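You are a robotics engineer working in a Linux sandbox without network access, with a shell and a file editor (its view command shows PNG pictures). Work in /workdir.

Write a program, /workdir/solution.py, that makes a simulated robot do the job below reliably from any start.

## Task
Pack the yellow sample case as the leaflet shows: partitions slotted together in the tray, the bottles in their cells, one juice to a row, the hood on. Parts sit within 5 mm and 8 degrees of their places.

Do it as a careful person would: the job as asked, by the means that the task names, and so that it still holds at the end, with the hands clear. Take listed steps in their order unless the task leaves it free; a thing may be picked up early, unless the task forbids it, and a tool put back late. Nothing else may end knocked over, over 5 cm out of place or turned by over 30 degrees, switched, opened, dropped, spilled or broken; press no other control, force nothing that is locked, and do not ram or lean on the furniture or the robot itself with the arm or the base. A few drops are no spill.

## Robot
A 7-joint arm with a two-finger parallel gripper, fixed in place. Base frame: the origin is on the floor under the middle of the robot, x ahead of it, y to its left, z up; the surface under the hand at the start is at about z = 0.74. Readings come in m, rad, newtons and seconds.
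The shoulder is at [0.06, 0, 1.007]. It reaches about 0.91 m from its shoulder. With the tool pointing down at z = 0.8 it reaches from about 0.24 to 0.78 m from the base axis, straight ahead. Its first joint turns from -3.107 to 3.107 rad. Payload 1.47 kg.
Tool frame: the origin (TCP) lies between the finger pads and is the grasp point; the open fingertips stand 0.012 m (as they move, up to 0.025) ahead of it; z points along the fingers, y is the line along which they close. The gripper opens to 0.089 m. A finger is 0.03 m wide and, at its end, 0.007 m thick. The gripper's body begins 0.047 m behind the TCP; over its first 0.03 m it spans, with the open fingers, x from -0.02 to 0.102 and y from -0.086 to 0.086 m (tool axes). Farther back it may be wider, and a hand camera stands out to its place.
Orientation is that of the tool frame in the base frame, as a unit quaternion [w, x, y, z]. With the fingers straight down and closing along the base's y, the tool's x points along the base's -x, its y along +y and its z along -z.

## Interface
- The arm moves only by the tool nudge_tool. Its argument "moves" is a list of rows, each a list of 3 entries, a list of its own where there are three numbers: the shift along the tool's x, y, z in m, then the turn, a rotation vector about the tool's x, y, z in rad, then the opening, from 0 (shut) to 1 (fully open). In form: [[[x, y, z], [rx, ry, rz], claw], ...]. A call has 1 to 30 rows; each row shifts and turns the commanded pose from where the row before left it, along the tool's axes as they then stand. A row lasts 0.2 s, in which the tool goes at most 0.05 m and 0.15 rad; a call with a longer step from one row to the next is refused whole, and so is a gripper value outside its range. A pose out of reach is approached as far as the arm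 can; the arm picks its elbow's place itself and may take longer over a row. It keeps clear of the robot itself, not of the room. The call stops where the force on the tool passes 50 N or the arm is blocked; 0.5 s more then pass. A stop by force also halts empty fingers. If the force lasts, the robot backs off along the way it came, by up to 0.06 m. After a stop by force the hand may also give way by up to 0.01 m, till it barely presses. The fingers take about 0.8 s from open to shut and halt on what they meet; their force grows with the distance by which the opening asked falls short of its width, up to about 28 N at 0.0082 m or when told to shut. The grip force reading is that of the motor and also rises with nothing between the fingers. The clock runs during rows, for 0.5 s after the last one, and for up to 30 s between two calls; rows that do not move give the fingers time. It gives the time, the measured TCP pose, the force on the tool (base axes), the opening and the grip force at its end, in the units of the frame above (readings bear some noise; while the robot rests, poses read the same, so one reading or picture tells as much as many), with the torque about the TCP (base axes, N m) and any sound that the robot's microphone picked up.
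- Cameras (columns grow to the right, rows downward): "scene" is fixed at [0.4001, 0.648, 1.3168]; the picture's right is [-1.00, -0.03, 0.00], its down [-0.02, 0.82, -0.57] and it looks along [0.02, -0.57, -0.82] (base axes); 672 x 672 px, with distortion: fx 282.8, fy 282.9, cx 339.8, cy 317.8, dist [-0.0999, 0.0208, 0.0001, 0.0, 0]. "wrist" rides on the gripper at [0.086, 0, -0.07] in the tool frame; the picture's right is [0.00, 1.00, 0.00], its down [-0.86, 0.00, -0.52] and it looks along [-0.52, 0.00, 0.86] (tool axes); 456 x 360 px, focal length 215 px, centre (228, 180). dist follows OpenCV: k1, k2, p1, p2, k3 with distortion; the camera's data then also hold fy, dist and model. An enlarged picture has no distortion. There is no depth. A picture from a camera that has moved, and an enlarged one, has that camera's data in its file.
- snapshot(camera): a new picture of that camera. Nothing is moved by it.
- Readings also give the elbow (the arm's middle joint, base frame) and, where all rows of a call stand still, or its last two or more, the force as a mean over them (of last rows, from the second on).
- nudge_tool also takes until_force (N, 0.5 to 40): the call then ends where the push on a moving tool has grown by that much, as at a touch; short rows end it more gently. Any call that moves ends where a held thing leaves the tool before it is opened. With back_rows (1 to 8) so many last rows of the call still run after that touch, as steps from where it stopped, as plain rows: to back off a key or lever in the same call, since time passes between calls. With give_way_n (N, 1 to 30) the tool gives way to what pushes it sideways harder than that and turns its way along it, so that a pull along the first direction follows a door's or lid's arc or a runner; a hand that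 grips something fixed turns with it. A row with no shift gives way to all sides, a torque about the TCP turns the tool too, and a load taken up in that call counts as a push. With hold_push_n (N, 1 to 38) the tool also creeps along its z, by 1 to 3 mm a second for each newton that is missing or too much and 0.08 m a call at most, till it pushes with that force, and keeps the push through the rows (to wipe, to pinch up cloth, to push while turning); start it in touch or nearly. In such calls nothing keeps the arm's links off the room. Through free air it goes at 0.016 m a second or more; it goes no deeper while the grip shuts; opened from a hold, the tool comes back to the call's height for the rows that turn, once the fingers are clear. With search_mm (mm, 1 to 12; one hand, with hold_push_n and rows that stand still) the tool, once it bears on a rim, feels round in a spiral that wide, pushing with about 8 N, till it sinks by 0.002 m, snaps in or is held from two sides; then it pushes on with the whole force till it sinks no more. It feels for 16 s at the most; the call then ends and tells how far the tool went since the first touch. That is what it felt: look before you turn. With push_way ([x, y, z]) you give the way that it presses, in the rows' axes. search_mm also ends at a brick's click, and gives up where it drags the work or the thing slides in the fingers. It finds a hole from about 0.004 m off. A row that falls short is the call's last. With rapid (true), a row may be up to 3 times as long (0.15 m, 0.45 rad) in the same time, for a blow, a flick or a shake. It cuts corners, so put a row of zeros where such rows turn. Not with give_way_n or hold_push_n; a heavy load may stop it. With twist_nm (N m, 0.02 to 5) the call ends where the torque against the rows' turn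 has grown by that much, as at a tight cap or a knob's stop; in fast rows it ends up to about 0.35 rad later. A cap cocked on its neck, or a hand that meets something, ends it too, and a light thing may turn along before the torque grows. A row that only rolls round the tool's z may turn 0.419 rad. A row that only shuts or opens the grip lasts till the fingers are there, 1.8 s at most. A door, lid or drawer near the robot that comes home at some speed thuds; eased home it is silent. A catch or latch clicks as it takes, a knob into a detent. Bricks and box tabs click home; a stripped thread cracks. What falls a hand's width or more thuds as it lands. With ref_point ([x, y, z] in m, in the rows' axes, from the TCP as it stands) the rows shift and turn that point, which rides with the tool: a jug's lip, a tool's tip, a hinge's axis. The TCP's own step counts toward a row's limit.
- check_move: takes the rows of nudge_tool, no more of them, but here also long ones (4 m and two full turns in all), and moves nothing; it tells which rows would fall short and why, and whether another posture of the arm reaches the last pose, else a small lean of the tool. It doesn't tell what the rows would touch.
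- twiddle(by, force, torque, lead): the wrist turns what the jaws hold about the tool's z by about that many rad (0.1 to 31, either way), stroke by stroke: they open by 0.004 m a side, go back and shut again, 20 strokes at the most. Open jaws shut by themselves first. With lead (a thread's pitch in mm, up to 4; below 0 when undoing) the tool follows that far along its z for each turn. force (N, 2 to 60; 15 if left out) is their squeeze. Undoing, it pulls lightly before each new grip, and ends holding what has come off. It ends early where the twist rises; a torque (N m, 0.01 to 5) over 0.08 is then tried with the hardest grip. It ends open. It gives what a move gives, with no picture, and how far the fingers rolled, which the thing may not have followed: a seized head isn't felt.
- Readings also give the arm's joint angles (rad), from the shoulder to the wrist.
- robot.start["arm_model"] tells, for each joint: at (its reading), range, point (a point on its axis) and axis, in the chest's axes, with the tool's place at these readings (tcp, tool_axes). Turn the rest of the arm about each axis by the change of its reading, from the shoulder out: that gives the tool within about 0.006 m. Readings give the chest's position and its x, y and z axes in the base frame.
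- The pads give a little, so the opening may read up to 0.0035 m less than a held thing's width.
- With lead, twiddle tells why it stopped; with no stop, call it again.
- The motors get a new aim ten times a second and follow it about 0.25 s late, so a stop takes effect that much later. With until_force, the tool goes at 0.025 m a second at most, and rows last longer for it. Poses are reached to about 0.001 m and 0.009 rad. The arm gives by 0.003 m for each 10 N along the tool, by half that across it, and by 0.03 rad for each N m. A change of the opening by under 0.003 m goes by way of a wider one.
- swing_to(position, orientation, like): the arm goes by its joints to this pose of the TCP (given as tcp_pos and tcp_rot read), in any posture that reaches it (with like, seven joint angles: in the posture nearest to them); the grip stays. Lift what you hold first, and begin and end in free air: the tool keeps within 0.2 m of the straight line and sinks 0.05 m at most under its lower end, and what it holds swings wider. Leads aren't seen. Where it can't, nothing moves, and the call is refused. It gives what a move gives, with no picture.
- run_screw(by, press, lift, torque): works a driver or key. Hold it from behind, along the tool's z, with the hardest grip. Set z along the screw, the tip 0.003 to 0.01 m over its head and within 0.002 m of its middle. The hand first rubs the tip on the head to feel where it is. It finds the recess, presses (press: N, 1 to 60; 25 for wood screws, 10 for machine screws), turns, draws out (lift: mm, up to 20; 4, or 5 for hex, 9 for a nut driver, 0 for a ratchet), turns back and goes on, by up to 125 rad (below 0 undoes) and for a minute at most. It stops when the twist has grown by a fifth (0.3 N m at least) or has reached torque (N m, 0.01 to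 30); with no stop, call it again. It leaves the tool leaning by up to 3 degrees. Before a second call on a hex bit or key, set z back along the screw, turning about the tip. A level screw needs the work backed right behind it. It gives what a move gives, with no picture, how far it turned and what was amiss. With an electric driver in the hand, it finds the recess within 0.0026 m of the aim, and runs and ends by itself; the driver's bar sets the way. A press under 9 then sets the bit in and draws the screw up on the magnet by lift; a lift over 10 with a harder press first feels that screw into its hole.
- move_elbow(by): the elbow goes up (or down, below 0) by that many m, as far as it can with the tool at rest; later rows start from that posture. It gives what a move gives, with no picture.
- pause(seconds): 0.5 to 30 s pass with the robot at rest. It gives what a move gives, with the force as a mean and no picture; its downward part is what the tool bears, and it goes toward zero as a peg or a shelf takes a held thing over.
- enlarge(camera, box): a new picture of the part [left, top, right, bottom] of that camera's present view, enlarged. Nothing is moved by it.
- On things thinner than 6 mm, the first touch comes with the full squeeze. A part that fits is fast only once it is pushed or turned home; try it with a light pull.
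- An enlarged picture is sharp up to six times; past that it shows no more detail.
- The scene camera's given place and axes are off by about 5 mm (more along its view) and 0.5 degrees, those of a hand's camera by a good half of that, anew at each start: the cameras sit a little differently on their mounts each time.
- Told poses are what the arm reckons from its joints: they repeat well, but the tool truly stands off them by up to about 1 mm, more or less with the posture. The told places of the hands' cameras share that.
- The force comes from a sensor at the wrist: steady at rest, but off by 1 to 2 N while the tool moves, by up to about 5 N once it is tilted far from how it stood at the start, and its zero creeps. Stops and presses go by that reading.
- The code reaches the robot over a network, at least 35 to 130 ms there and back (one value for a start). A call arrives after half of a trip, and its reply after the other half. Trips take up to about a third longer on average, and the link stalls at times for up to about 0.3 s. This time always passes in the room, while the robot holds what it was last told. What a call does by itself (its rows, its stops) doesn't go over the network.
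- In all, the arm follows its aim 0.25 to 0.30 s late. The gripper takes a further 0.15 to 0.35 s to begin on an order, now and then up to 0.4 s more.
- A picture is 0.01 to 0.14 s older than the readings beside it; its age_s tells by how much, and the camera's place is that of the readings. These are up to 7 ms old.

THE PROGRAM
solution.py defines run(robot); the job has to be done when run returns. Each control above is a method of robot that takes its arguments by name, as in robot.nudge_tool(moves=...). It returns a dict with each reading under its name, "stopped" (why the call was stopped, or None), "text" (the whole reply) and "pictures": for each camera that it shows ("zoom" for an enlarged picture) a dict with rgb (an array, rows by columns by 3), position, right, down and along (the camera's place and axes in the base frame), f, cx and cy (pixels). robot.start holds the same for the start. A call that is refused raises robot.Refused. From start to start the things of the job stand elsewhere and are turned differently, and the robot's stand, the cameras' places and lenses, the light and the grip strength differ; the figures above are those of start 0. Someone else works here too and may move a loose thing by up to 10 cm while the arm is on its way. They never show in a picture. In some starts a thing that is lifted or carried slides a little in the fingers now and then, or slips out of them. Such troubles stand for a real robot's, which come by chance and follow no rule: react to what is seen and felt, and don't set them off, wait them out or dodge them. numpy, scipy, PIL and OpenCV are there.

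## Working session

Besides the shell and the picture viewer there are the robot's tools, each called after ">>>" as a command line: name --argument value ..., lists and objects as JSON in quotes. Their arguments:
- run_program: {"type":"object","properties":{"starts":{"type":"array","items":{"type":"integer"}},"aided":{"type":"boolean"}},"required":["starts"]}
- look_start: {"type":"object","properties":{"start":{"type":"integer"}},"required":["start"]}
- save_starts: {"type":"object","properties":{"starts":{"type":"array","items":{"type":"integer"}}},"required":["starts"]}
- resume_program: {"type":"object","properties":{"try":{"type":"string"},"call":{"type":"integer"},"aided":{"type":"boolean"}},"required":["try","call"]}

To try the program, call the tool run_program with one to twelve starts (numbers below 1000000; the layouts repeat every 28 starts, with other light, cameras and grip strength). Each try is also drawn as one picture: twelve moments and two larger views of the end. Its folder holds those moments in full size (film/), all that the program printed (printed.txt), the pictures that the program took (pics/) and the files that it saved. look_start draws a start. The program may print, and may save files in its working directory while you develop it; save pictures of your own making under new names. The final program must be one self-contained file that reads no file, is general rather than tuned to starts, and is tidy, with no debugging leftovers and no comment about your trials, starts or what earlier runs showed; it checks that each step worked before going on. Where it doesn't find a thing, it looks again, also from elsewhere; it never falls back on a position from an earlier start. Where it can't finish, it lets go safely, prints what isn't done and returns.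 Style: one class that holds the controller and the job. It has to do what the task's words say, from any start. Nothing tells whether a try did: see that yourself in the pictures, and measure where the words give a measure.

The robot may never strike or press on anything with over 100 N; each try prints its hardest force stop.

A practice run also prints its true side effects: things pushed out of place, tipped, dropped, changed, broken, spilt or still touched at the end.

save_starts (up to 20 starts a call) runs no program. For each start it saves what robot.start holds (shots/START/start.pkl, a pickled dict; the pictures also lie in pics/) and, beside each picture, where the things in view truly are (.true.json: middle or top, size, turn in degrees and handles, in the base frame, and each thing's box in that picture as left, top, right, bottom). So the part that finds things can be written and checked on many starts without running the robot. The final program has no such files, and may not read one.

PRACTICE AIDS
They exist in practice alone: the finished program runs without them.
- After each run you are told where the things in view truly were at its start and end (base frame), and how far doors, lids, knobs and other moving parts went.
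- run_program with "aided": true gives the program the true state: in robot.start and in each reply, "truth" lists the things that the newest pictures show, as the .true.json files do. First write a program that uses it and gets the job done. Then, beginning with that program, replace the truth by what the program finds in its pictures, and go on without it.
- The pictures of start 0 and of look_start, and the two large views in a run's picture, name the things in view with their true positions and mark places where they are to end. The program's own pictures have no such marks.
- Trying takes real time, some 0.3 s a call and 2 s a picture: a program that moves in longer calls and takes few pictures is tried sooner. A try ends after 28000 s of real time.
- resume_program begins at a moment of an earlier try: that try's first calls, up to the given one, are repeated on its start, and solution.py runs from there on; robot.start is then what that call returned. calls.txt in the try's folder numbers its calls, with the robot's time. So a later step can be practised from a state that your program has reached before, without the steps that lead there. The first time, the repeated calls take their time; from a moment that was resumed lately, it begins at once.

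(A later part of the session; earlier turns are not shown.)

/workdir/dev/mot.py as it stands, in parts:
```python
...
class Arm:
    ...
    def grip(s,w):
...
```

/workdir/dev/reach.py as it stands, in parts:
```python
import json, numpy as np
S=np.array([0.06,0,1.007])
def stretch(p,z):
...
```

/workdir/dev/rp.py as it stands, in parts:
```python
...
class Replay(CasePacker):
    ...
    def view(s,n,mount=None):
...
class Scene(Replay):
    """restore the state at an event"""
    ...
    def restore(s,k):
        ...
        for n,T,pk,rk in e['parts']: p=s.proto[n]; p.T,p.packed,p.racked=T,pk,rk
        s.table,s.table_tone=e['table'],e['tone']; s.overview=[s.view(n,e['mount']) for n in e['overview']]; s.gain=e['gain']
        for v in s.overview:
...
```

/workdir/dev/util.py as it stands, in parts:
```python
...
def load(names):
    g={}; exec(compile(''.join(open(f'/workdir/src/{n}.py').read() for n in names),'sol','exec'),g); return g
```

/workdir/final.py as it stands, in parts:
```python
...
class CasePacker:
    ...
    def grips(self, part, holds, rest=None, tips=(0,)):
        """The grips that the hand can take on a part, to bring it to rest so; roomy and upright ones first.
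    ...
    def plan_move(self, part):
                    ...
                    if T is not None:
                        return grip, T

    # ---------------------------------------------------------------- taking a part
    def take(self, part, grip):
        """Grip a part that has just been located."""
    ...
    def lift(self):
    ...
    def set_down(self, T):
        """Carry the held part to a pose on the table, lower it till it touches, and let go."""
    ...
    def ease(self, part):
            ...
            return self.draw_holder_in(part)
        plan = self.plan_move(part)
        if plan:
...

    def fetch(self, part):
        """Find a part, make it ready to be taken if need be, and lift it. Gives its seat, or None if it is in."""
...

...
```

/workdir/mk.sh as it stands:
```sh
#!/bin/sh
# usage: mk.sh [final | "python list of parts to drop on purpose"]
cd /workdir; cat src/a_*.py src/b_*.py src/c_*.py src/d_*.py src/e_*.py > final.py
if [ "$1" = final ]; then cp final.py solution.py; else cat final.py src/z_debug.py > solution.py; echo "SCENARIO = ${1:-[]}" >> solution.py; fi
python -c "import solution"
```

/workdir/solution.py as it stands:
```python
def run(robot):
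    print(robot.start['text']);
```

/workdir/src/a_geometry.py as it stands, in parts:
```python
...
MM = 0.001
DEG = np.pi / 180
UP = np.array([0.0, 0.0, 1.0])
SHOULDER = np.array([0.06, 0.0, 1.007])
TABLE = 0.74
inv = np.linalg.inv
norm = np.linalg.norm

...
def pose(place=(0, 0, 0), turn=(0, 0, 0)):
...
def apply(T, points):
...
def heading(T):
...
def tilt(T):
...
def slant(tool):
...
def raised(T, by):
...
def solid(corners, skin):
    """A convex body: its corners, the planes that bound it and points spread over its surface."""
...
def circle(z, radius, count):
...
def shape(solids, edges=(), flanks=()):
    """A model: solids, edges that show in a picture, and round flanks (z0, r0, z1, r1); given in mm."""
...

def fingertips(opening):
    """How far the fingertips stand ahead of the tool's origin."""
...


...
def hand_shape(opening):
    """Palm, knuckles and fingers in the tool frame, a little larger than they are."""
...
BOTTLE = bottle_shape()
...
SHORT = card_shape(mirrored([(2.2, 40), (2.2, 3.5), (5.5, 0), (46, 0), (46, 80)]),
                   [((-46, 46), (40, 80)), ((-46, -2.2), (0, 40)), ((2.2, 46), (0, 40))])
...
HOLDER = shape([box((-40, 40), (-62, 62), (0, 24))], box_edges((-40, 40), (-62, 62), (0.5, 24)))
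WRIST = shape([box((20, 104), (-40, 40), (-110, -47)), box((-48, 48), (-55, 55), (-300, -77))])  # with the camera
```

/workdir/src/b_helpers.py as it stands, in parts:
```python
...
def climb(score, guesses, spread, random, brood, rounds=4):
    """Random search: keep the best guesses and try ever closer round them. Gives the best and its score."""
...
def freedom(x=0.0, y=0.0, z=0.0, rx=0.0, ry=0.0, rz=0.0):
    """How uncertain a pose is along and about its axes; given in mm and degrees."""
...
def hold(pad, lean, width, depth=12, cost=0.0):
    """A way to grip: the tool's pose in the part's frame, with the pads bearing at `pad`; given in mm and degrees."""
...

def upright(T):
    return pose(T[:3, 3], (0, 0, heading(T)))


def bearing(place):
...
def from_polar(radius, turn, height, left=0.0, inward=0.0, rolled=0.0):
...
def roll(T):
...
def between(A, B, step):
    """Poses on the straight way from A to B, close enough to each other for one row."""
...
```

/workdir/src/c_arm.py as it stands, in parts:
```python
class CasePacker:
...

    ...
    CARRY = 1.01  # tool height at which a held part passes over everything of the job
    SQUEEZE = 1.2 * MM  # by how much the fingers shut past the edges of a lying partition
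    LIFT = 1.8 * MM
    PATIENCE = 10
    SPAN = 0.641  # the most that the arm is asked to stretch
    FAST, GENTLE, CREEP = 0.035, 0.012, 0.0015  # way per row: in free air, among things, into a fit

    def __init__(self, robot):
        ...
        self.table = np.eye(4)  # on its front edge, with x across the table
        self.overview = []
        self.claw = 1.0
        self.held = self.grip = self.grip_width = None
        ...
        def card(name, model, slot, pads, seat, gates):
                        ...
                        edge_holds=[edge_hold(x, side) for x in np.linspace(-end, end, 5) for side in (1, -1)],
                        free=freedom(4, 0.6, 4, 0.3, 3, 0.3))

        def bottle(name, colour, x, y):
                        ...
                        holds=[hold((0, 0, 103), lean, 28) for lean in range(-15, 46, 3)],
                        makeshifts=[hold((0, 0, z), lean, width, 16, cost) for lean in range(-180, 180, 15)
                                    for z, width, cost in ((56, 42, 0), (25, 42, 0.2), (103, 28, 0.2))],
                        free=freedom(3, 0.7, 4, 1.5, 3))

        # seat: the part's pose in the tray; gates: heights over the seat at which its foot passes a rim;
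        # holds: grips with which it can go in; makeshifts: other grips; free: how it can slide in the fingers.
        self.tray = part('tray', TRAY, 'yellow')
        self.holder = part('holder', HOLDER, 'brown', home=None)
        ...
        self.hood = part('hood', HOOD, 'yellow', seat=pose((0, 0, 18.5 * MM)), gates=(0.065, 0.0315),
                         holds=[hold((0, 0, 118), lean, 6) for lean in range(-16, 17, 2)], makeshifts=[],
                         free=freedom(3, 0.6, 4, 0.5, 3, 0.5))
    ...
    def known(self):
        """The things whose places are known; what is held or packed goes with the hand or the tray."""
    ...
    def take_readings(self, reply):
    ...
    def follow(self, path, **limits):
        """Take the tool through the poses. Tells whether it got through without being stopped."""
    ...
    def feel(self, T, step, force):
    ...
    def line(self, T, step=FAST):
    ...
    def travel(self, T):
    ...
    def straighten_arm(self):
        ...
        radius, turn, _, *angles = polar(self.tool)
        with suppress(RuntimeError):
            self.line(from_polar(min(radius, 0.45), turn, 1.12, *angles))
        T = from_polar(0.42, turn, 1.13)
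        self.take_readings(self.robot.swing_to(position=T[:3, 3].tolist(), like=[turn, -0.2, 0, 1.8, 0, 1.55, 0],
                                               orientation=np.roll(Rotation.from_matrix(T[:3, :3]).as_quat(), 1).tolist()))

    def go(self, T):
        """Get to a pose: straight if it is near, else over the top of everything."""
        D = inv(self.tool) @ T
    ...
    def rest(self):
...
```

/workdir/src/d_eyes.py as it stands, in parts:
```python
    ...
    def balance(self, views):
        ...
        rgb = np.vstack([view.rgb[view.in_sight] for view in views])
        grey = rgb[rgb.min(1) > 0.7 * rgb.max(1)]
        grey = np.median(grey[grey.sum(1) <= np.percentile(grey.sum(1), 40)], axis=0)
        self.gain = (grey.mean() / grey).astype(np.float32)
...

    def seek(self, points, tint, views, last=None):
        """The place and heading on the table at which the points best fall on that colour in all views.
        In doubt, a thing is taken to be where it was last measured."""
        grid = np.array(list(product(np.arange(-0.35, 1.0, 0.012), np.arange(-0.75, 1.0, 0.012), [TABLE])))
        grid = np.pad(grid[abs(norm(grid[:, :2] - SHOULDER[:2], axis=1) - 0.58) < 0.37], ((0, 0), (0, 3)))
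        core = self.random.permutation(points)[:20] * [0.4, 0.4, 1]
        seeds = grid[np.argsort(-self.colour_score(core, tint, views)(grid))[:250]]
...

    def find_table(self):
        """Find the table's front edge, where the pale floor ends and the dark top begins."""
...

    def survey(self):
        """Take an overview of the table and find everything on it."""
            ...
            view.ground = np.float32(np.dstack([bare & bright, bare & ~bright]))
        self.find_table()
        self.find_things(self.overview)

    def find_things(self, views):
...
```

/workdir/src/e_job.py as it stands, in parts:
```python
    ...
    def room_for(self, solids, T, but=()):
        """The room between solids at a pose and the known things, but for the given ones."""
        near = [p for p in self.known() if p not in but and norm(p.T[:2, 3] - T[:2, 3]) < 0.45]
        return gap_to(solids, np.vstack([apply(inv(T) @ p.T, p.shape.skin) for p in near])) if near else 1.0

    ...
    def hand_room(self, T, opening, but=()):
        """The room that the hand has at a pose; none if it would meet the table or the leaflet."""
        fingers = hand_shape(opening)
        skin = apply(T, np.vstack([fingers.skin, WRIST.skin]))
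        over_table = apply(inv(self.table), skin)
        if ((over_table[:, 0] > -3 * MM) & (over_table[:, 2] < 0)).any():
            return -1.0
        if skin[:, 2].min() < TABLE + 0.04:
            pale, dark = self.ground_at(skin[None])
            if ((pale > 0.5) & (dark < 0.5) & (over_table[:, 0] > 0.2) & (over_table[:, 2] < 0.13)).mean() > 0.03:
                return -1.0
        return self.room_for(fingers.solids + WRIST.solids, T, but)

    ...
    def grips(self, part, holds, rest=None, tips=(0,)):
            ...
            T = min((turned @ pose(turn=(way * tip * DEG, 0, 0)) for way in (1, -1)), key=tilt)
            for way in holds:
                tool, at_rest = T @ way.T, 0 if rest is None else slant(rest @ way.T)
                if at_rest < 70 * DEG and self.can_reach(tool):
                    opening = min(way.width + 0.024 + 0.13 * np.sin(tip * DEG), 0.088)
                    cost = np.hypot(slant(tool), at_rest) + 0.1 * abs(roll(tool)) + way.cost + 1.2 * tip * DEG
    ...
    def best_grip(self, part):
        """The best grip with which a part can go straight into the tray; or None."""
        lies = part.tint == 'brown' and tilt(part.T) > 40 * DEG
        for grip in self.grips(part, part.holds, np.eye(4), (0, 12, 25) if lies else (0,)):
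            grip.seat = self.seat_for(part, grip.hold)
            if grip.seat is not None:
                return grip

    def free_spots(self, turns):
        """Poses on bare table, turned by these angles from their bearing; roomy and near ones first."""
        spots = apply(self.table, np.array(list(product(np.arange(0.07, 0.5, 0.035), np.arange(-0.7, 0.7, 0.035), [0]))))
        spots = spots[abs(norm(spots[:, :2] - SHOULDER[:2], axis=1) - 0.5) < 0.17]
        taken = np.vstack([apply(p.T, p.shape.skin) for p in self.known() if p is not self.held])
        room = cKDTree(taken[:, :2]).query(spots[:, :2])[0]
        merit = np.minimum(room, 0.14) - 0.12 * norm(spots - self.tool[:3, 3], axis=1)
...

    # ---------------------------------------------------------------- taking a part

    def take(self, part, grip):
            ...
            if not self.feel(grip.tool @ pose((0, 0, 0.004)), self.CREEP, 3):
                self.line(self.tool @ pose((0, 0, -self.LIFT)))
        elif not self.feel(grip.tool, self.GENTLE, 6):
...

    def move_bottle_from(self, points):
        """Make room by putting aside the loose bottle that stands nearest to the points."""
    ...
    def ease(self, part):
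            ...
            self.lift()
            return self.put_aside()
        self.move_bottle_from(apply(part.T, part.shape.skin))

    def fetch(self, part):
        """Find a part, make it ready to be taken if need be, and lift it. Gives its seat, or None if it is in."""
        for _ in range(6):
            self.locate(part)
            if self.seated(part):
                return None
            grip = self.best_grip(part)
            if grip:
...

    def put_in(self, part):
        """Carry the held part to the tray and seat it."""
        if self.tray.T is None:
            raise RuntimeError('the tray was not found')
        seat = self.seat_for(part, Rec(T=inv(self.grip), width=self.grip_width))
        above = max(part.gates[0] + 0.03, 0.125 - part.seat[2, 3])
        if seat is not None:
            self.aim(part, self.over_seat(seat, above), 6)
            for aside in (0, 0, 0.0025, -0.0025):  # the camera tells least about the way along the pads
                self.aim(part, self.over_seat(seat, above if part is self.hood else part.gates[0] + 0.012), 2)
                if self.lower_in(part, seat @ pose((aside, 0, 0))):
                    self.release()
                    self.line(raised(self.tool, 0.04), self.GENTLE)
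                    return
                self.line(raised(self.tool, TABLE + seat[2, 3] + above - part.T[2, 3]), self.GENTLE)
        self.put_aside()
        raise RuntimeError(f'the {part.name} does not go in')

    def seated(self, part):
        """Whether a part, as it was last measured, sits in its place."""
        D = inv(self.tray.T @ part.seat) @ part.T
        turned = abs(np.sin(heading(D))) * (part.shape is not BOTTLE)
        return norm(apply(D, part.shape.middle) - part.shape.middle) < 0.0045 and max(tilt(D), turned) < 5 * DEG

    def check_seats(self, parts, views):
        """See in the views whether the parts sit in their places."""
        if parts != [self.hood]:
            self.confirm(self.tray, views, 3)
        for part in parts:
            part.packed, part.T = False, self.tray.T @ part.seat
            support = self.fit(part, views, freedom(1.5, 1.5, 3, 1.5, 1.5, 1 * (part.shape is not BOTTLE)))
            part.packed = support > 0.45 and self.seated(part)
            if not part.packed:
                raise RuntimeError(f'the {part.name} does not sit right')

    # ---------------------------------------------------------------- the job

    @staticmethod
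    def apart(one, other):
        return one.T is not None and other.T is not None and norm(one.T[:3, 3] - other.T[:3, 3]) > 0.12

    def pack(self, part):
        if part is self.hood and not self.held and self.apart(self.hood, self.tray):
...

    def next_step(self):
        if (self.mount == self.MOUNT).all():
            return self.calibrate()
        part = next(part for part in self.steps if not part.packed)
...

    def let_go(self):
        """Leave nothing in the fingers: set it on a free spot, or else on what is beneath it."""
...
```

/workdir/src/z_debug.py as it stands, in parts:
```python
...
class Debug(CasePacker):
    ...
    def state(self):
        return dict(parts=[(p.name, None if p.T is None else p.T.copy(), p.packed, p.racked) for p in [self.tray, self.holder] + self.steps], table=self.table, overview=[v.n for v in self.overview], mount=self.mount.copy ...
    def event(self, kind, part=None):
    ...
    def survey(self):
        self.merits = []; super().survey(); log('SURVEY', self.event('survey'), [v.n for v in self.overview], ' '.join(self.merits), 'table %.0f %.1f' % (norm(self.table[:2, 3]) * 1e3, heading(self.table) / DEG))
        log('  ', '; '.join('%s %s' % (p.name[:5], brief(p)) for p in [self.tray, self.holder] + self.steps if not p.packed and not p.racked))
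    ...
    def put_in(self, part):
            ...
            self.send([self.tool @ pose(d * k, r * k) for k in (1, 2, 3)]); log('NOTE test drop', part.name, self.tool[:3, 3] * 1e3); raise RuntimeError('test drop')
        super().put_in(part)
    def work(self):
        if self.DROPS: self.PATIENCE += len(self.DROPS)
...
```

View /tmp/s.png

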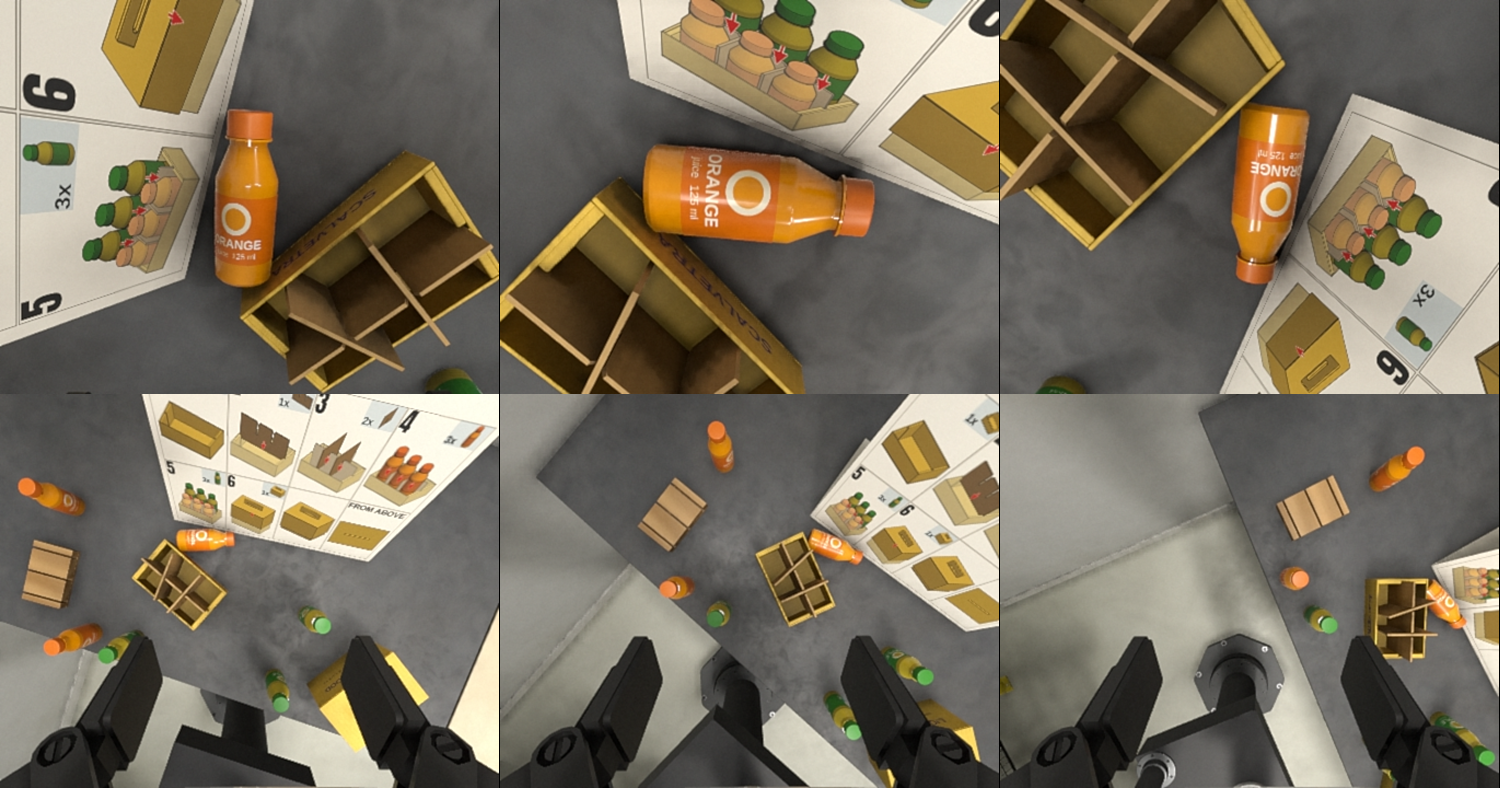

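```bash
cd /workdir && cp -r src old/src_v2a && python - <<'E'
import re
def sub(f,a,b,n=1):
    s=open(f).read(); assert s.count(a)>=1,(f,a); assert n!=1 or s.count(a)==1,(f,a,s.count(a)); open(f,'w').write(s.replace(a,b))
A,B,C,D,J='src/a_geometry.py','src/b_helpers.py','src/c_arm.py','src/d_eyes.py','src/e_job.py'
sub(A,'''def fingertips(opening):''','''def leaflet_shape():
    """The leaflet leans back from its foot, which runs along y."""
    face = [(134 * t, y, 265 * t) for t in np.linspace(0, 1, 26) for y in np.linspace(-210, 210, 36)]
    return shape([solid([(x, y, z) for x, z in ((0, 0), (134, 265), (193, 0)) for y in (-210, 210)], face)])


def fingertips(opening):''')
sub(A,'''WRIST = shape(''','''LEAFLET = leaflet_shape()
WRIST = shape(''')
sub(B,'''def upright(T):''','''def press(place, turn):
    """The half-open fingertips on top of a lying part, which the tool's z points into; given in mm and degrees."""
    return Rec(T=pose(np.array(place) * MM, np.array(turn) * DEG) @ pose((0, 0, -fingertips(0.024))), width=0, cost=0)


def upright(T):''')
sub(C,'''    SQUEEZE = 1.2 * MM  # by how much the fingers shut past the edges of a lying partition
    LIFT = 1.8 * MM
    PATIENCE = 10
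''','''    ARC = (-0.4, 1.6)  # the bearings from the shoulder between which the table is searched
    SQUEEZE = 1.2 * MM  # by how much the fingers shut past the edges of a lying partition
    SKIM = 1.8 * MM  # how far the fingertips back off from the table before that
    PATIENCE = 14  # how many steps may go wrong before the job is given up
''')
sub(J,'self.LIFT','self.SKIM')
sub(C,'''        self.overview = []
''','''        self.leaflet = Rec(shape=LEAFLET, T=None)
        self.overview = []
''')
sub(C,'''        with suppress(RuntimeError):
            self.line(from_polar(min(radius, 0.45), turn, 1.12, *angles))
        T = from_polar(0.42, turn, 1.13)
        self.take_readings(self.robot.swing_to(position=T[:3, 3].tolist(), like=[turn, -0.2, 0, 1.8, 0, 1.55, 0],
                                               orientation=np.roll(Rotation.from_matrix(T[:3, :3]).as_quat(), 1).tolist()))
''','''        with suppress(RuntimeError):
            self.line(from_polar(min(radius, 0.45), turn, 1.12, *angles))
        T = from_polar(0.42, turn, 1.13)
        x, y, z, w = Rotation.from_matrix(T[:3, :3]).as_quat().tolist()
        with suppress(self.robot.Refused):
            self.take_readings(self.robot.swing_to(position=T[:3, 3].tolist(), orientation=[w, x, y, z],
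                                                   like=[turn, -0.2, 0, 1.8, 0, 1.55, 0]))
''')
sub(C,'''                        makeshifts=[hold((0, 0, z), lean, width, 16, cost) for lean in range(-180, 180, 15)
                                    for z, width, cost in ((56, 42, 0), (25, 42, 0.2), (103, 28, 0.2))],
''','''                        makeshifts=[hold((0, 0, z), lean, 42, 16, abs(z - 56) / 150)
                                    for z in (25, 56) for lean in range(-180, 180, 15)],
                        presses=[press((17 * side, 0, z), (0, -90 * side, 0)) for z in (25, 56) for side in (1, -1)],
''')
sub(C,'''                        free=freedom(4, 0.6, 4, 0.3, 3, 0.3))
''','''                        presses=[Rec(**{**vars(way), 'T': way.T @ pose(turn=(0, 0, k * np.pi / 2))}) for k in range(4)
                                 for way in (press((x * end, 1.5, 40), (90, 0, 0)) for x in (-0.5, 0, 0.5))],
                        free=freedom(4, 0.6, 4, 0.3, 3, 0.3))
''')
sub(D,'''        grey = rgb[rgb.min(1) > 0.7 * rgb.max(1)]
''','''        rough = rgb / np.median(rgb / (rgb.mean(1, keepdims=True) + 1), axis=0)
        grey = rgb[rough.min(1) > 0.7 * rough.max(1)]
''')
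sub(D,'''        grid = np.array(list(product(np.arange(-0.35, 1.0, 0.012), np.arange(-0.75, 1.0, 0.012), [TABLE])))
        grid = np.pad(grid[abs(norm(grid[:, :2] - SHOULDER[:2], axis=1) - 0.58) < 0.37], ((0, 0), (0, 3)))
''','''        grid = np.pad(self.table_grid(0.012, 0.21, 0.95), ((0, 0), (0, 3)))
''')
sub(D,'''    def seek(self, points, tint, views, last=None):''','''    def table_grid(self, step, nearest, farthest):
        """Points behind the table's front edge, between two distances from the robot."""
        grid = apply(self.table, np.array(list(product(np.arange(0, 0.8, step), np.arange(-0.9, 0.9, step), [0]))))
        radius, turn = norm(grid[:, :2] - SHOULDER[:2], axis=1), bearing(grid.T)
        return grid[(radius > nearest) & (radius < farthest) & (turn > self.ARC[0] - 0.4) & (turn < self.ARC[1] + 0.4)]

    def seek(self, points, tint, views, last=None):''')
s=open(D).read()
a=s.index('    def find_table(self):'); b=s.index('    def survey(self):')
s=s[:a]+'''    def seek_contrast(self, pale_points, dark_points, guesses, spread):
        """The pose on the table, near one of the guesses (x, y, heading), at which the points look pale and dark."""
        points = np.vstack([pale_points, dark_points])
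        signs = np.r_[np.ones(len(pale_points)), -np.ones(len(dark_points))]

        def score(guesses):
            turns = Rotation.from_rotvec(guesses[:, 2:] * UP).as_matrix()
            pale, dark = self.ground_at(points @ turns.transpose(0, 2, 1) + (guesses * [1, 1, 0] + TABLE * UP)[:, None])
            return (signs * (pale - dark) / np.maximum(pale + dark, 1)).mean(1)

        (x, y, turn), _ = climb(score, np.array(guesses), np.array(spread), self.random, 300, 5)
        return pose((x, y, TABLE), (0, 0, turn))

    def find_table(self):
        """Find the table's front edge, where the pale floor ends and the dark top begins."""
        top = np.array(list(product((0.003, 0.012), np.linspace(-0.6, 0.6, 40), [0])))
        guesses = [(far * np.cos(turn), far * np.sin(turn), turn)
                   for far, turn in product(np.arange(0.15, 0.55, 0.01), np.arange(-1, 1.8, 0.03))]
        self.table = self.seek_contrast(-top, top, guesses, (0.01, 0.01, 0.03))

    def find_leaflet(self):
        """Find the leaflet by its pale border against the table."""

        def border(inset):
            foot = [(0.45 * inset if inset > 0 else inset, y, 0.89 * max(inset, 0)) for y in np.linspace(-0.2, 0.2, 20)]
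            return foot + [(0.134 * t, y * (0.21 - inset), 0.265 * t) for t in np.linspace(0.03, 0.6, 8) for y in (1, -1)]

        guesses = [(x, y, bearing((x, y)) + turn) for x, y, _ in self.table_grid(0.03, 0.5, 0.85)
                   for turn in np.arange(-0.6, 0.61, 0.12)]
        self.leaflet.T = self.seek_contrast(border(0.004) + border(0.025), border(-0.004) + border(-0.025), guesses,
                                            (0.03, 0.03, 0.12))

    # ---------------------------------------------------------------- finding the things

    def sweep(self):
        """Pictures straight down from an arc over the table, never twice from the same places."""
        ends = sorted(self.ARC, key=lambda end: abs(end - bearing(self.tool[:3, 3])))
        views = []
        for turn in np.linspace(*ends, 6) + self.random.uniform(-0.1, 0.1):
            self.travel(from_polar(0.5, turn, 1.15, inward=-0.47))
            self.rest()
            views.append(self.snap())
        return views

'''+s[b:]
s=s.replace('''        self.find_table()
''','''        self.find_table()
        self.find_leaflet()
''')
open(D,'w').write(s)
sub(J,'''        near = [p for p in self.known() if p not in but and norm(p.T[:2, 3] - T[:2, 3]) < 0.45]
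''','''        near = [p for p in self.known() + [self.leaflet] if p not in but and norm(p.T[:2, 3] - T[:2, 3]) < 0.45]
''')
sub(J,'''none if it would meet the table or the leaflet."""
        fingers = hand_shape(opening)
        skin = apply(T, np.vstack([fingers.skin, WRIST.skin]))
        over_table = apply(inv(self.table), skin)
''','''none if it would meet the table."""
        fingers = hand_shape(opening)
        over_table = apply(inv(self.table) @ T, np.vstack([fingers.skin, WRIST.skin]))
''')
sub(J,'''        if skin[:, 2].min() < TABLE + 0.04:
            pale, dark = self.ground_at(skin[None])
            if ((pale > 0.5) & (dark < 0.5) & (over_table[:, 0] > 0.2) & (over_table[:, 2] < 0.13)).mean() > 0.03:
                return -1.0
''','')
sub(J,'''        spots = apply(self.table, np.array(list(product(np.arange(0.07, 0.5, 0.035), np.arange(-0.7, 0.7, 0.035), [0]))))
        spots = spots[abs(norm(spots[:, :2] - SHOULDER[:2], axis=1) - 0.5) < 0.17]
        taken = np.vstack([apply(p.T, p.shape.skin) for p in self.known() if p is not self.held])
''','''        spots = self.table_grid(0.035, 0.33, 0.67)
        spots = spots[apply(inv(self.table), spots)[:, 0] > 0.06]
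        taken = np.vstack([apply(p.T, p.shape.skin) for p in self.known() + [self.leaflet] if p is not self.held])
''')
E
./mk.sh && cd dev && export OMP_NUM_THREADS=1 && cat > t5.py <<'E'
from rp import *
ims=[]
for d in sorted(glob.glob('/workdir/runs/01[79]*'))+sorted(glob.glob('/workdir/runs/02[03]*')):
    try: r=Scene(d.split('/')[-1])
    except Exception as e: continue
    P=r.d['pics']; n=next((i for i,p in enumerate(P) if p['f']>220),len(P))
    V=[r.view(i) for i in range(n)]; r.overview=V; r.balance(V)
    for v in V:
        bare=v.in_sight&(v.classes['any']<.3); bright=v.tones[...,0]>1.6*r.table_tone; v.ground=np.float32(np.dstack([bare&bright,bare&~bright]))
    t=time.time(); r.find_table(); t1=time.time(); r.find_leaflet(); t2=time.time()
    L=[t for p in P[:n] for t in p['truth'] if t['name']=='leaflet'][0]
    T=r.leaflet.T
    print(d[-12:],'table %.0f %.1f'%(r.table[:2,3]@r.table[:2,0]*1e3,heading(r.table)/DEG),'%.1f %.1f'%(t1-t,t2-t1),'leaflet',apply(inv(T),np.array(L['centre']))*1e3,'%.1f'%((heading(T)/DEG-L['yaw'])%180),'rel %.2f'%(heading(T)-bearing(T[:3,3])),'r %.2f'%norm(T[:2,3]-SHOULDER[:2]))
E
python t5.py
```

```text
Traceback (most recent call last):
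  File "/workdir/dev/t5.py", line 11, in <module>
    L=[t for p in P[:n] for t in p['truth'] if t['name']=='leaflet'][0]
      ~~~~~~~~~~~~~~~~~~~~~~~~~~~~~~~~~~~~~~~~~~~~~~~~~~~~~~~~~~~~~~^^^
IndexError: list index out of range
```

```bash
cd /workdir/dev && export OMP_NUM_THREADS=1 && python - <<'E'
s=open('t5.py').read()
s=s.replace("L=[t for p in P[:n] for t in p['truth'] if t['name']=='leaflet'][0]","L=[t for t in json.load(open('/workdir/shots/%d/pics/000_scene.true.json'%(int(d.split('start')[-1])%28)))['things'] if t['name']=='leaflet'][0]")
open('t5.py','w').write('import json\n'+s)
E
python t5.py
```

```text
Traceback (most recent call last):
  File "/workdir/dev/t5.py", line 12, in <module>
    L=[t for t in json.load(open('/workdir/shots/%d/pics/000_scene.true.json'%(int(d.split('start')[-1])%28)))['things'] if t['name']=='leaflet'][0]
      ~~~~~~~~~~~~~~~~~~~~~~~~~~~~~~~~~~~~~~~~~~~~~~~~~~~~~~~~~~~~~~~~~~~~~~~~~~~~~~~~~~~~~~~~~~~~~~~~~~~~~~~~~~~~~~~~~~~~~~~~~~~~~~~~~~~~~~~~~~~^^^
IndexError: list index out of range
```

```bash
cd /workdir/dev && export OMP_NUM_THREADS=1 && python - <<'E'
s=open('t5.py').read()
s=s.replace("L=[t for t in json.load(open('/workdir/shots/%d/pics/000_scene.true.json'%(int(d.split('start')[-1])%28)))['things'] if t['name']=='leaflet'][0]","L=([t for f in glob.glob('/workdir/shots/*/pics/*.true.json') if int(f.split('/')[3])%28==int(d.split('start')[-1])%28 for t in json.load(open(f))['things'] if t['name']=='leaflet']+[dict(centre=[0,0,0],yaw=0)])[0]")
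open('t5.py','w').write(s)
E
python t5.py
```

```text
017_start100 table 450 45.1 0.2 0.2 leaflet [-794.8 -264.7 -740. ] 38.7 rel -0.38 r 0.81
017_start101 table 347 45.2 0.2 0.3 leaflet [ 95.5  -0.3 133. ] 90.0 rel -0.23 r 0.70
017_start102 table 297 0.2 0.3 0.4 leaflet [ 97.7   2.  133. ] 89.7 rel -0.46 r 0.65
017_start103 table 398 45.6 0.2 0.2 leaflet [ 94.2  -2.  133. ] 89.7 rel 0.05 r 0.73
017_start104 table 353 45.2 0.2 0.3 leaflet [-724.5 -216.7 -740. ] 36.0 rel -0.36 r 0.72
017_start105 table 395 0.4 0.2 0.3 leaflet [-806.9    2.  -740. ] 10.9 rel -0.01 r 0.75
017_start106 table 398 45.4 0.2 0.2 leaflet [ 94.1   1.3 133. ] 89.6 rel -0.39 r 0.76
017_start108 table 299 45.1 0.2 0.3 leaflet [ 94.3   0.4 133. ] 90.5 rel -0.04 r 0.65
017_start109 table 352 0.3 0.3 0.3 leaflet [-757.1 -206.4 -740. ] 2.7 rel -0.29 r 0.73
017_start110 table 345 45.3 0.2 0.3 leaflet [-764.5   50.2 -740. ] 53.8 rel 0.00 r 0.73
017_start111 table 400 45.4 0.2 0.3 leaflet [-801.8 -246.2 -740. ] 47.5 rel -0.36 r 0.81
017_start113 table 402 45.5 0.2 0.3 leaflet [-776.6 -109.7 -740. ] 46.1 rel -0.21 r 0.75
019_start101 table 347 45.2 0.2 0.3 leaflet [ 94.9   0.8 133. ] 90.2 rel -0.22 r 0.70
019_start103 table 400 45.4 0.2 0.2 leaflet [ 95.   -1.9 133. ] 90.0 rel 0.06 r 0.73
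019_start109 table 353 0.6 0.2 0.3 leaflet [-756.1 -211.3 -740. ] 2.4 rel -0.30 r 0.73
019_start110 table 349 45.1 0.2 0.3 leaflet [-763.5   55.4 -740. ] 54.2 rel 0.01 r 0.73
019_start113 table 402 45.3 0.3 0.3 leaflet [-775.3 -118.8 -740. ] 45.6 rel -0.22 r 0.75
020_start114 table 346 45.1 0.2 0.3 leaflet [-744.3 -201.8 -740. ] 39.1 rel -0.33 r 0.74
020_start115 table 303 0.2 0.2 0.3 leaflet [ 91.8  -0.5 133. ] 89.6 rel -0.50 r 0.67
020_start116 table 348 45.2 0.2 0.3 leaflet [ 95.1   1.8 133. ] 90.0 rel -0.30 r 0.73
020_start117 table 350 45.4 0.2 0.3 leaflet [ 90.5   0.3 133. ] 89.9 rel -0.23 r 0.76
023_start115 table 302 -0.1 0.3 0.3 leaflet [ 91.9   2.  133. ] 90.0 rel -0.49 r 0.67
023_start118 table 303 0.2 0.3 0.4 leaflet [ 94.5  -1.1 133. ] 90.0 rel -0.32 r 0.61
023_start119 table 348 45.5 0.2 0.3 leaflet [-737.1   88.6 -740. ] 58.4 rel 0.05 r 0.71
023_start120 table 299 0.2 0.2 0.3 leaflet [ 95.4   1.7 133. ] 90.3 rel -0.13 r 0.62
```

```bash
cd /workdir && cat > dev/ed.py <<'E'
A,B,C,D,J,Z=['/workdir/src/'+n for n in ('a_geometry.py','b_helpers.py','c_arm.py','d_eyes.py','e_job.py','z_debug.py')]
def sub(f,a,b,n=1):
    s=open(f).read(); assert s.count(a)>=1,('missing',f,a); assert n!=1 or s.count(a)==1,(f,a,s.count(a)); open(f,'w').write(s.replace(a,b))
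def span(f,a,b,new):
    s=open(f).read(); i=s.index(a); j=s.index(b,i+1); open(f,'w').write(s[:i]+new+s[j:])
E
PYTHONPATH=dev python - <<'E'
from ed import *
span(B,'def press(','def upright(','''def press(place, turn, rolled):
    """The tool's pose with its fingertips on top of a lying part; given in mm and degrees."""
    return pose(np.array(place) * MM, np.array(turn) * DEG) @ pose((0, 0, -fingertips(PRESSING)), (0, 0, rolled * DEG))


''')
sub(A,'TABLE = 0.74\n','TABLE = 0.74\nPRESSING = 0.024  # the opening at which the fingertips sit astride a lying bottle\n')
span(C,'                        presses=[Rec(','                        free=freedom(4, 0.6, 4, 0.3','''                        presses=[press((x * end, 1.5, 40), (90, 0, 0), rolled)
                                 for x in (0, -0.6, 0.6) for rolled in range(0, 360, 90)],
''')
sub(C,"presses=[press((17 * side, 0, z), (0, -90 * side, 0)) for z in (25, 56) for side in (1, -1)],","presses=[press((17, 0, z), (0, -90, 0), rolled) for z in (45, 20, 58) for rolled in (0, 180)],")
sub(C,'''        # holds: grips with which it can go in; makeshifts: other grips; free: how it can slide in the fingers.
''','''        # holds: grips with which it can go in; makeshifts: other grips; presses: where to drag it by when it lies;
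        # free: how it can slide in the fingers.
''')
sub(C,"for lean in range(-16, 17, 2)], makeshifts=[],","for lean in range(-16, 17, 2)], presses=[],")
sub(J,'''            for way in holds:
''','''            for way, play in product(holds, (0.024, 0.009)):
''')
sub(J,"min(way.width + 0.024 + 0.13 * np.sin(tip * DEG), 0.088)","min(way.width + play + 0.13 * np.sin(tip * DEG), 0.088)")
sub(J,'''        lies = part.tint == 'brown' and tilt(part.T) > 40 * DEG
''','''        lies = tilt(part.T) > 35 * DEG
        if lies and part.shape is BOTTLE:  # it would swing about its cap
            return None
''')
sub(J,'''    # ---------------------------------------------------------------- taking a part
''','''    def plan_drag(self, part):
        """Where to press on a part that lies on the table, and a shift that gives it more room; or None."""
        tools = [T @ way for T in self.turns_of(part, part.T) for way in part.presses]
        tools = sorted((T for T in tools if slant(T) < 25 * DEG and self.can_reach(T)), key=slant)

        def room(shift):
            return self.room_for(part.shape.solids, pose(shift) @ part.T, [part])

        def merit(shift):
            return min(room(shift), 0.06) - 0.3 * abs(norm((part.T[:3, 3] + shift - SHOULDER)[:2]) - 0.5)

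        least, before = min(room(0 * UP), 0.004) - 0.002, merit(0 * UP)
        for shift in sorted(np.array(circle(0, 0.03, 16) + circle(0, 0.06, 16)), key=merit, reverse=True):
            way = np.linspace(0 * UP, shift, 7)
            if (merit(shift) > before + 0.005 and min(map(room, way)) > least
                    and self.on_table(apply(part.T, part.shape.middle) + shift + np.array(circle(0, 0.03, 8)))):
                for tool in tools:
                    if all(self.hand_room(pose(step) @ tool, PRESSING, [part]) > 0 for step in way):
                        return tool, shift

    # ---------------------------------------------------------------- taking a part
''')
sub(J,'''    def move_bottle_from(self, points):''','''    def drag(self, part, tool, shift):
        """Press lightly on a lying part and draw it over the table."""
        self.set_opening(PRESSING)
        self.go(tool @ pose((0, 0, -0.045)))
        self.feel(tool @ pose((0, 0, -0.006)), self.GENTLE, 3)
        if self.feel(tool @ pose((0, 0, 0.005)), self.CREEP, 2):
            raise RuntimeError(f'the fingers missed the {part.name}')
        self.follow(between(self.tool, pose(shift) @ self.tool, 0.003), hold_push_n=4)
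        part.T = pose(shift) @ part.T
        self.line(self.tool @ pose((0, 0, -0.01)), self.CREEP)

    def move_bottle_from(self, points):''')
sub(J,'''            return self.put_aside()
        self.move_bottle_from(apply(part.T, part.shape.skin))
''','''            return self.put_aside()
        plan = self.plan_drag(part)
        if plan:
            return self.drag(part, *plan)
        self.move_bottle_from(apply(part.T, part.shape.skin))
''')
sub(J,'''and lift it. Gives its seat, or None if it is in."""''','''and lift it, unless it sits in its place."""''')
sub(J,'''            if self.seated(part):
                return None
''','''            if self.seated(part):
                return
''')
sub(J,'''            grip.seat = self.seat_for(part, grip.hold)
            if grip.seat is not None:
''','''            if self.seat_for(part, grip.hold) is not None:
''')
span(J,'    def put_in(self, part):','    def let_go(self):','''    def put_in(self, part):
        """Carry the held part to the tray and seat it. Tells whether it went in."""
        if self.tray.T is None:
            raise RuntimeError('the tray was not found')
        seat = self.seat_for(part, Rec(T=inv(self.grip), width=self.grip_width))
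        if seat is None:
            return False
        above = max(part.gates[0] + 0.03, 0.125 - part.seat[2, 3])
        self.aim(part, self.over_seat(seat, above), 6)
        for aside in (0, 0, 0.0025, -0.0025):
            self.aim(part, self.over_seat(seat, above if part is self.hood else part.gates[0] + 0.012), 2)
            if self.lower_in(part, pose(aside * part.seat[:3, 0]) @ seat):
                self.release()
                self.line(raised(self.tool, 0.04), self.GENTLE)
                return True
            self.line(raised(self.tool, TABLE + seat[2, 3] + above - part.T[2, 3]), self.GENTLE)
        return False

    def seated(self, part):
        """Whether a part, as it was last measured, sits in its place."""
        D = inv(self.tray.T @ part.seat) @ part.T
        turned = abs(np.sin(heading(D))) * (part.shape is not BOTTLE)
        shifted = norm(apply(D, part.shape.middle) - part.shape.middle)
        return shifted < 0.0045 and tilt(D) < 5 * DEG and turned < 6.5 * DEG

    def check_seats(self, parts, views):
        """Measure the parts in the tray; one that is off its place counts as unpacked. Tells whether all sit."""
        if parts != [self.hood]:
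            self.confirm(self.tray, views, 3)
        for part in parts:
            fits = []
            for skew in (0, 7, -7, 14, -14, 21, -21, 28, -28) if part.shape is SHORT else (0,):
                part.packed, part.T = False, self.tray.T @ part.seat @ pose(turn=(0, 0, skew * DEG))
                free = freedom(1.5, 1.5, 3, 1.5, 1.5, 1.5 * (part.shape is not BOTTLE))
                fits.append((self.fit(part, views, free), part.T))
                if fits[0][0] > 0.6:
                    break
            support, part.T = max(fits, key=lambda fit: fit[0])
            if support < 0.45:
                raise RuntimeError(f'the {part.name} is not in its place')
            part.packed = self.seated(part)
        return all(part.packed for part in parts)

    def check_packed(self):
        """Look into the tray. Tells whether all that has been put in still sits right."""
        views = self.look_round(self.tray, ((-0.8, 0.22), (0.8, 0.22)))
        return self.check_seats([part for part in self.steps if part.packed], views)

    # ---------------------------------------------------------------- the job

    def tray_is_open(self):
        hood, tray = self.hood.T, self.tray.T
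        return not self.held and hood is not None and tray is not None and norm((hood - tray)[:3, 3]) > 0.12

    def pack(self, part):
        if part is self.hood and self.tray_is_open() and not self.check_packed():
            return
        if self.held is not part:
            self.fetch(part)
        if not self.held:
            part.packed = True
        elif self.put_in(part):
            aside = pose((0, 0.03 * (part.tint == 'brown'), 0))
            self.check_seats([part], [self.look_at([self.tray, part], raised(self.tool, 0.04) @ aside)])
        else:
            self.put_aside()
            if self.check_packed():
                raise RuntimeError(f'the {part.name} does not go in')

    def next_step(self):
        if (self.mount == self.MOUNT).all():
            return self.calibrate()
        part = next(part for part in self.steps if not part.packed)
        if self.held and self.held is not part:
            return self.put_aside()
        self.pack(part)

    def work(self):
        """Do the steps in turn; after a mishap, get clear, look at everything again and go on."""
        in_doubt = True
        for _ in range(len(self.steps) + self.PATIENCE):
            try:
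                if in_doubt:
                    if self.held is self.hood:
                        self.put_aside()
                    self.survey()
                self.next_step()
                in_doubt = False
            except (RuntimeError, self.robot.Refused) as mishap:
                in_doubt = True
                print(f'{mishap}; looking again')
            if self.hood.packed:
                return

''')
sub(Z,"        super().put_in(part)\n","        return super().put_in(part)\n")
sub(Z,"table=self.table,","table=self.table, leaflet=self.leaflet.T,")
sub(Z,"norm(self.table[:2, 3]) * 1e3","self.table[:2, 3] @ self.table[:2, 0] * 1e3")
sub(Z,"    def pack(self, part):","""    def drag(self, part, tool, shift):
        log('NOTE drag', part.name, shift * 1e3, 'slant %.0f' % (slant(tool) / DEG)); super().drag(part, tool, shift)
    def pack(self, part):""")
sub(Z,"""    def next_step(self):
        try: super().next_step()
        except Exception as e: log(""","""    troubles = 0
    def next_step(self):
        if self.troubles > 5 + len(SCENARIO): raise SystemError('too many troubles')
        try: super().next_step()
        except Exception as e: self.troubles += 1; log(""")
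sub('/workdir/dev/rp.py',"s.table,s.table_tone=e['table'],e['tone'];","s.table,s.table_tone=e['table'],e['tone']; s.leaflet.T=e.get('leaflet');")
E
./mk.sh && cd dev && export OMP_NUM_THREADS=1 && python - <<'E'
from rp import *
r=Scene('023_start120'); p=r.restore(3); r.find_leaflet(); r.joints_allow=lambda T:True
t=time.time(); print(r.best_grip(p), time.time()-t)
g,T=r.plan_move(p); print(slant(g.tool)/DEG,g.opening,g.room,T[:3,3],tilt(T),time.time()-t)
t=time.time(); x=r.plan_drag(p); print(x and (slant(x[0])/DEG,x[1]*1e3),time.time()-t)
E
```

```text
None 5.7697296142578125e-05
0.5454092138677287 0.051000000000000004 -0.0004764603848081278 [0.4 0.2 0.8] 1.5707963267948963 0.5805487632751465
(np.float64(0.5454092138677287), array([ -0., -60.,   0.])) 0.11408662796020508
```

```bash
cd /workdir && PYTHONPATH=dev python - <<'E'
from ed import *
span(J,'        plan = self.plan_move(part)','    def fetch(self','''        move = self.plan_move(part)
        drag = None if move and move.grip.room > 0.002 else self.plan_drag(part)
        if drag:
            return self.drag(part, *drag)
        grip = move.grip if move else next(self.grips(part, part.makeshifts if part.tint == 'brown' else []), None)
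        if grip is None:
            return self.move_bottle_from(apply(part.T, part.shape.skin))
        self.take(part, grip)
        self.lift()
        if move:
            return self.set_down(move.T)
        self.put_aside()

''')
sub(J,"                        return grip, T\n","                        return Rec(grip=grip, T=T)\n")
E
./mk.sh "['orange bottle 1']"
```

```text
(no output)
```

>>> run_program --starts '[118,120,119]' --aided true

```text
start 118: the program ran to its end; ended at 963 s after 694 calls; force stops 0; side effects: none; picture: runs/028_start118/film.png
truly, at the start (base frame, m): shelf tray middle [0.413, 0.143, 0.765], turned -81.0 degrees; long partition middle [0.502, 0.439, 0.786], turned -106.0 degrees; short partition middle [0.41, 0.466, 0.786], turned -106.0 degrees; short partition middle [0.456, 0.452, 0.786], turned -106.0 degrees; orange juice bottle middle [0.543, 0.317, 0.796], turned -79.0 degrees; orange juice bottle middle [0.437, 0.309, 0.796], turned 93.0 degrees; orange juice bottle middle [0.597, 0.412, 0.796], turned -174.0 degrees; apple juice bottle middle [0.46, 0.006, 0.796], turned -89.0 degrees; apple juice bottle middle [0.581, 0.02, 0.796], turned 132.0 degrees; apple juice bottle middle [0.596, -0.121, 0.796], turned 163.0 degrees; case hood middle [0.467, -0.218, 0.805], turned -74.0 degrees; partition holder middle [0.454, 0.453, 0.752], turned -106.0 degrees
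truly, at the end (base frame, m): shelf tray middle [0.409, 0.141, 0.765], turned -82.0 degrees; case hood middle [0.411, 0.143, 0.824], turned 98.0 degrees; leaflet middle [0.741, 0.18, 0.873], turned -91.0 degrees; partition holder middle [0.454, 0.453, 0.752], turned -106.0 degrees
test drop; looking again
the orange bottle 1 slipped out of the fingers; looking again
the arm met something on its way; looking again
the orange bottle 1 slipped out of the fingers; looking again
the orange bottle 3 slipped out of the fingers; looking again
the arm met something on its way; looking again
The case is packed.

start 120: the program ran to its end; ended at 648 s after 501 calls; force stops 0; side effects: none; picture: runs/028_start120/film.png
truly, at the start (base frame, m): shelf tray middle [0.531, 0.278, 0.765], turned -124.0 degrees; long partition middle [0.487, 0.576, 0.786], turned -86.0 degrees; short partition middle [0.391, 0.57, 0.786], turned -86.0 degrees; short partition middle [0.439, 0.573, 0.786], turned -86.0 degrees; orange juice bottle middle [0.347, 0.15, 0.796], turned 54.0 degrees; orange juice bottle middle [0.59, 0.573, 0.796], turned 101.0 degrees; orange juice bottle middle [0.344, 0.46, 0.796], turned -103.0 degrees; apple juice bottle middle [0.378, 0.052, 0.796], turned -11.0 degrees; apple juice bottle middle [0.534, 0.032, 0.796], turned 71.0 degrees; apple juice bottle middle [0.36, 0.367, 0.796], turned -146.0 degrees; case hood middle [0.43, -0.11, 0.805], turned -32.0 degrees; partition holder middle [0.437, 0.573, 0.752], turned -86.0 degrees
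truly, at the end (base frame, m): shelf tray middle [0.532, 0.278, 0.765], turned -124.0 degrees; case hood middle [0.532, 0.28, 0.824], turned 56.0 degrees; leaflet middle [0.754, 0.17, 0.873], turned -83.0 degrees; partition holder middle [0.437, 0.573, 0.752], turned -86.0 degrees
test drop; looking again
the orange bottle 3 slipped out of the fingers; looking again
the arm met something on its way; looking again
The case is packed.

start 119: the program ran to its end; ended at 637 s after 484 calls; force stops 0; side effects: none; picture: runs/028_start119/film.png
truly, at the start (base frame, m): shelf tray middle [0.31, 0.333, 0.765], turned 129.0 degrees; long partition middle [0.12, 0.633, 0.786], turned -60.0 degrees; short partition middle [0.038, 0.585, 0.786], turned -60.0 degrees; short partition middle [0.079, 0.609, 0.786], turned -60.0 degrees; orange juice bottle middle [0.151, 0.721, 0.796], turned -142.0 degrees; orange juice bottle middle [0.162, 0.512, 0.796], turned -41.0 degrees; orange juice bottle middle [0.085, 0.474, 0.796], turned 124.0 degrees; apple juice bottle middle [0.309, 0.517, 0.796], turned 103.0 degrees; apple juice bottle middle [0.63, 0.378, 0.796], turned 45.0 degrees; apple juice bottle middle [0.386, 0.435, 0.796], turned 23.0 degrees; case hood middle [0.53, 0.203, 0.805], turned 92.0 degrees; partition holder middle [0.078, 0.608, 0.752], turned -60.0 degrees
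truly, at the end (base frame, m): case hood middle [0.31, 0.333, 0.824], turned 129.0 degrees; leaflet middle [0.512, 0.659, 0.873], turned -32.0 degrees; partition holder middle [0.076, 0.607, 0.752], turned -60.0 degrees
test drop; looking again
The case is packed.
```

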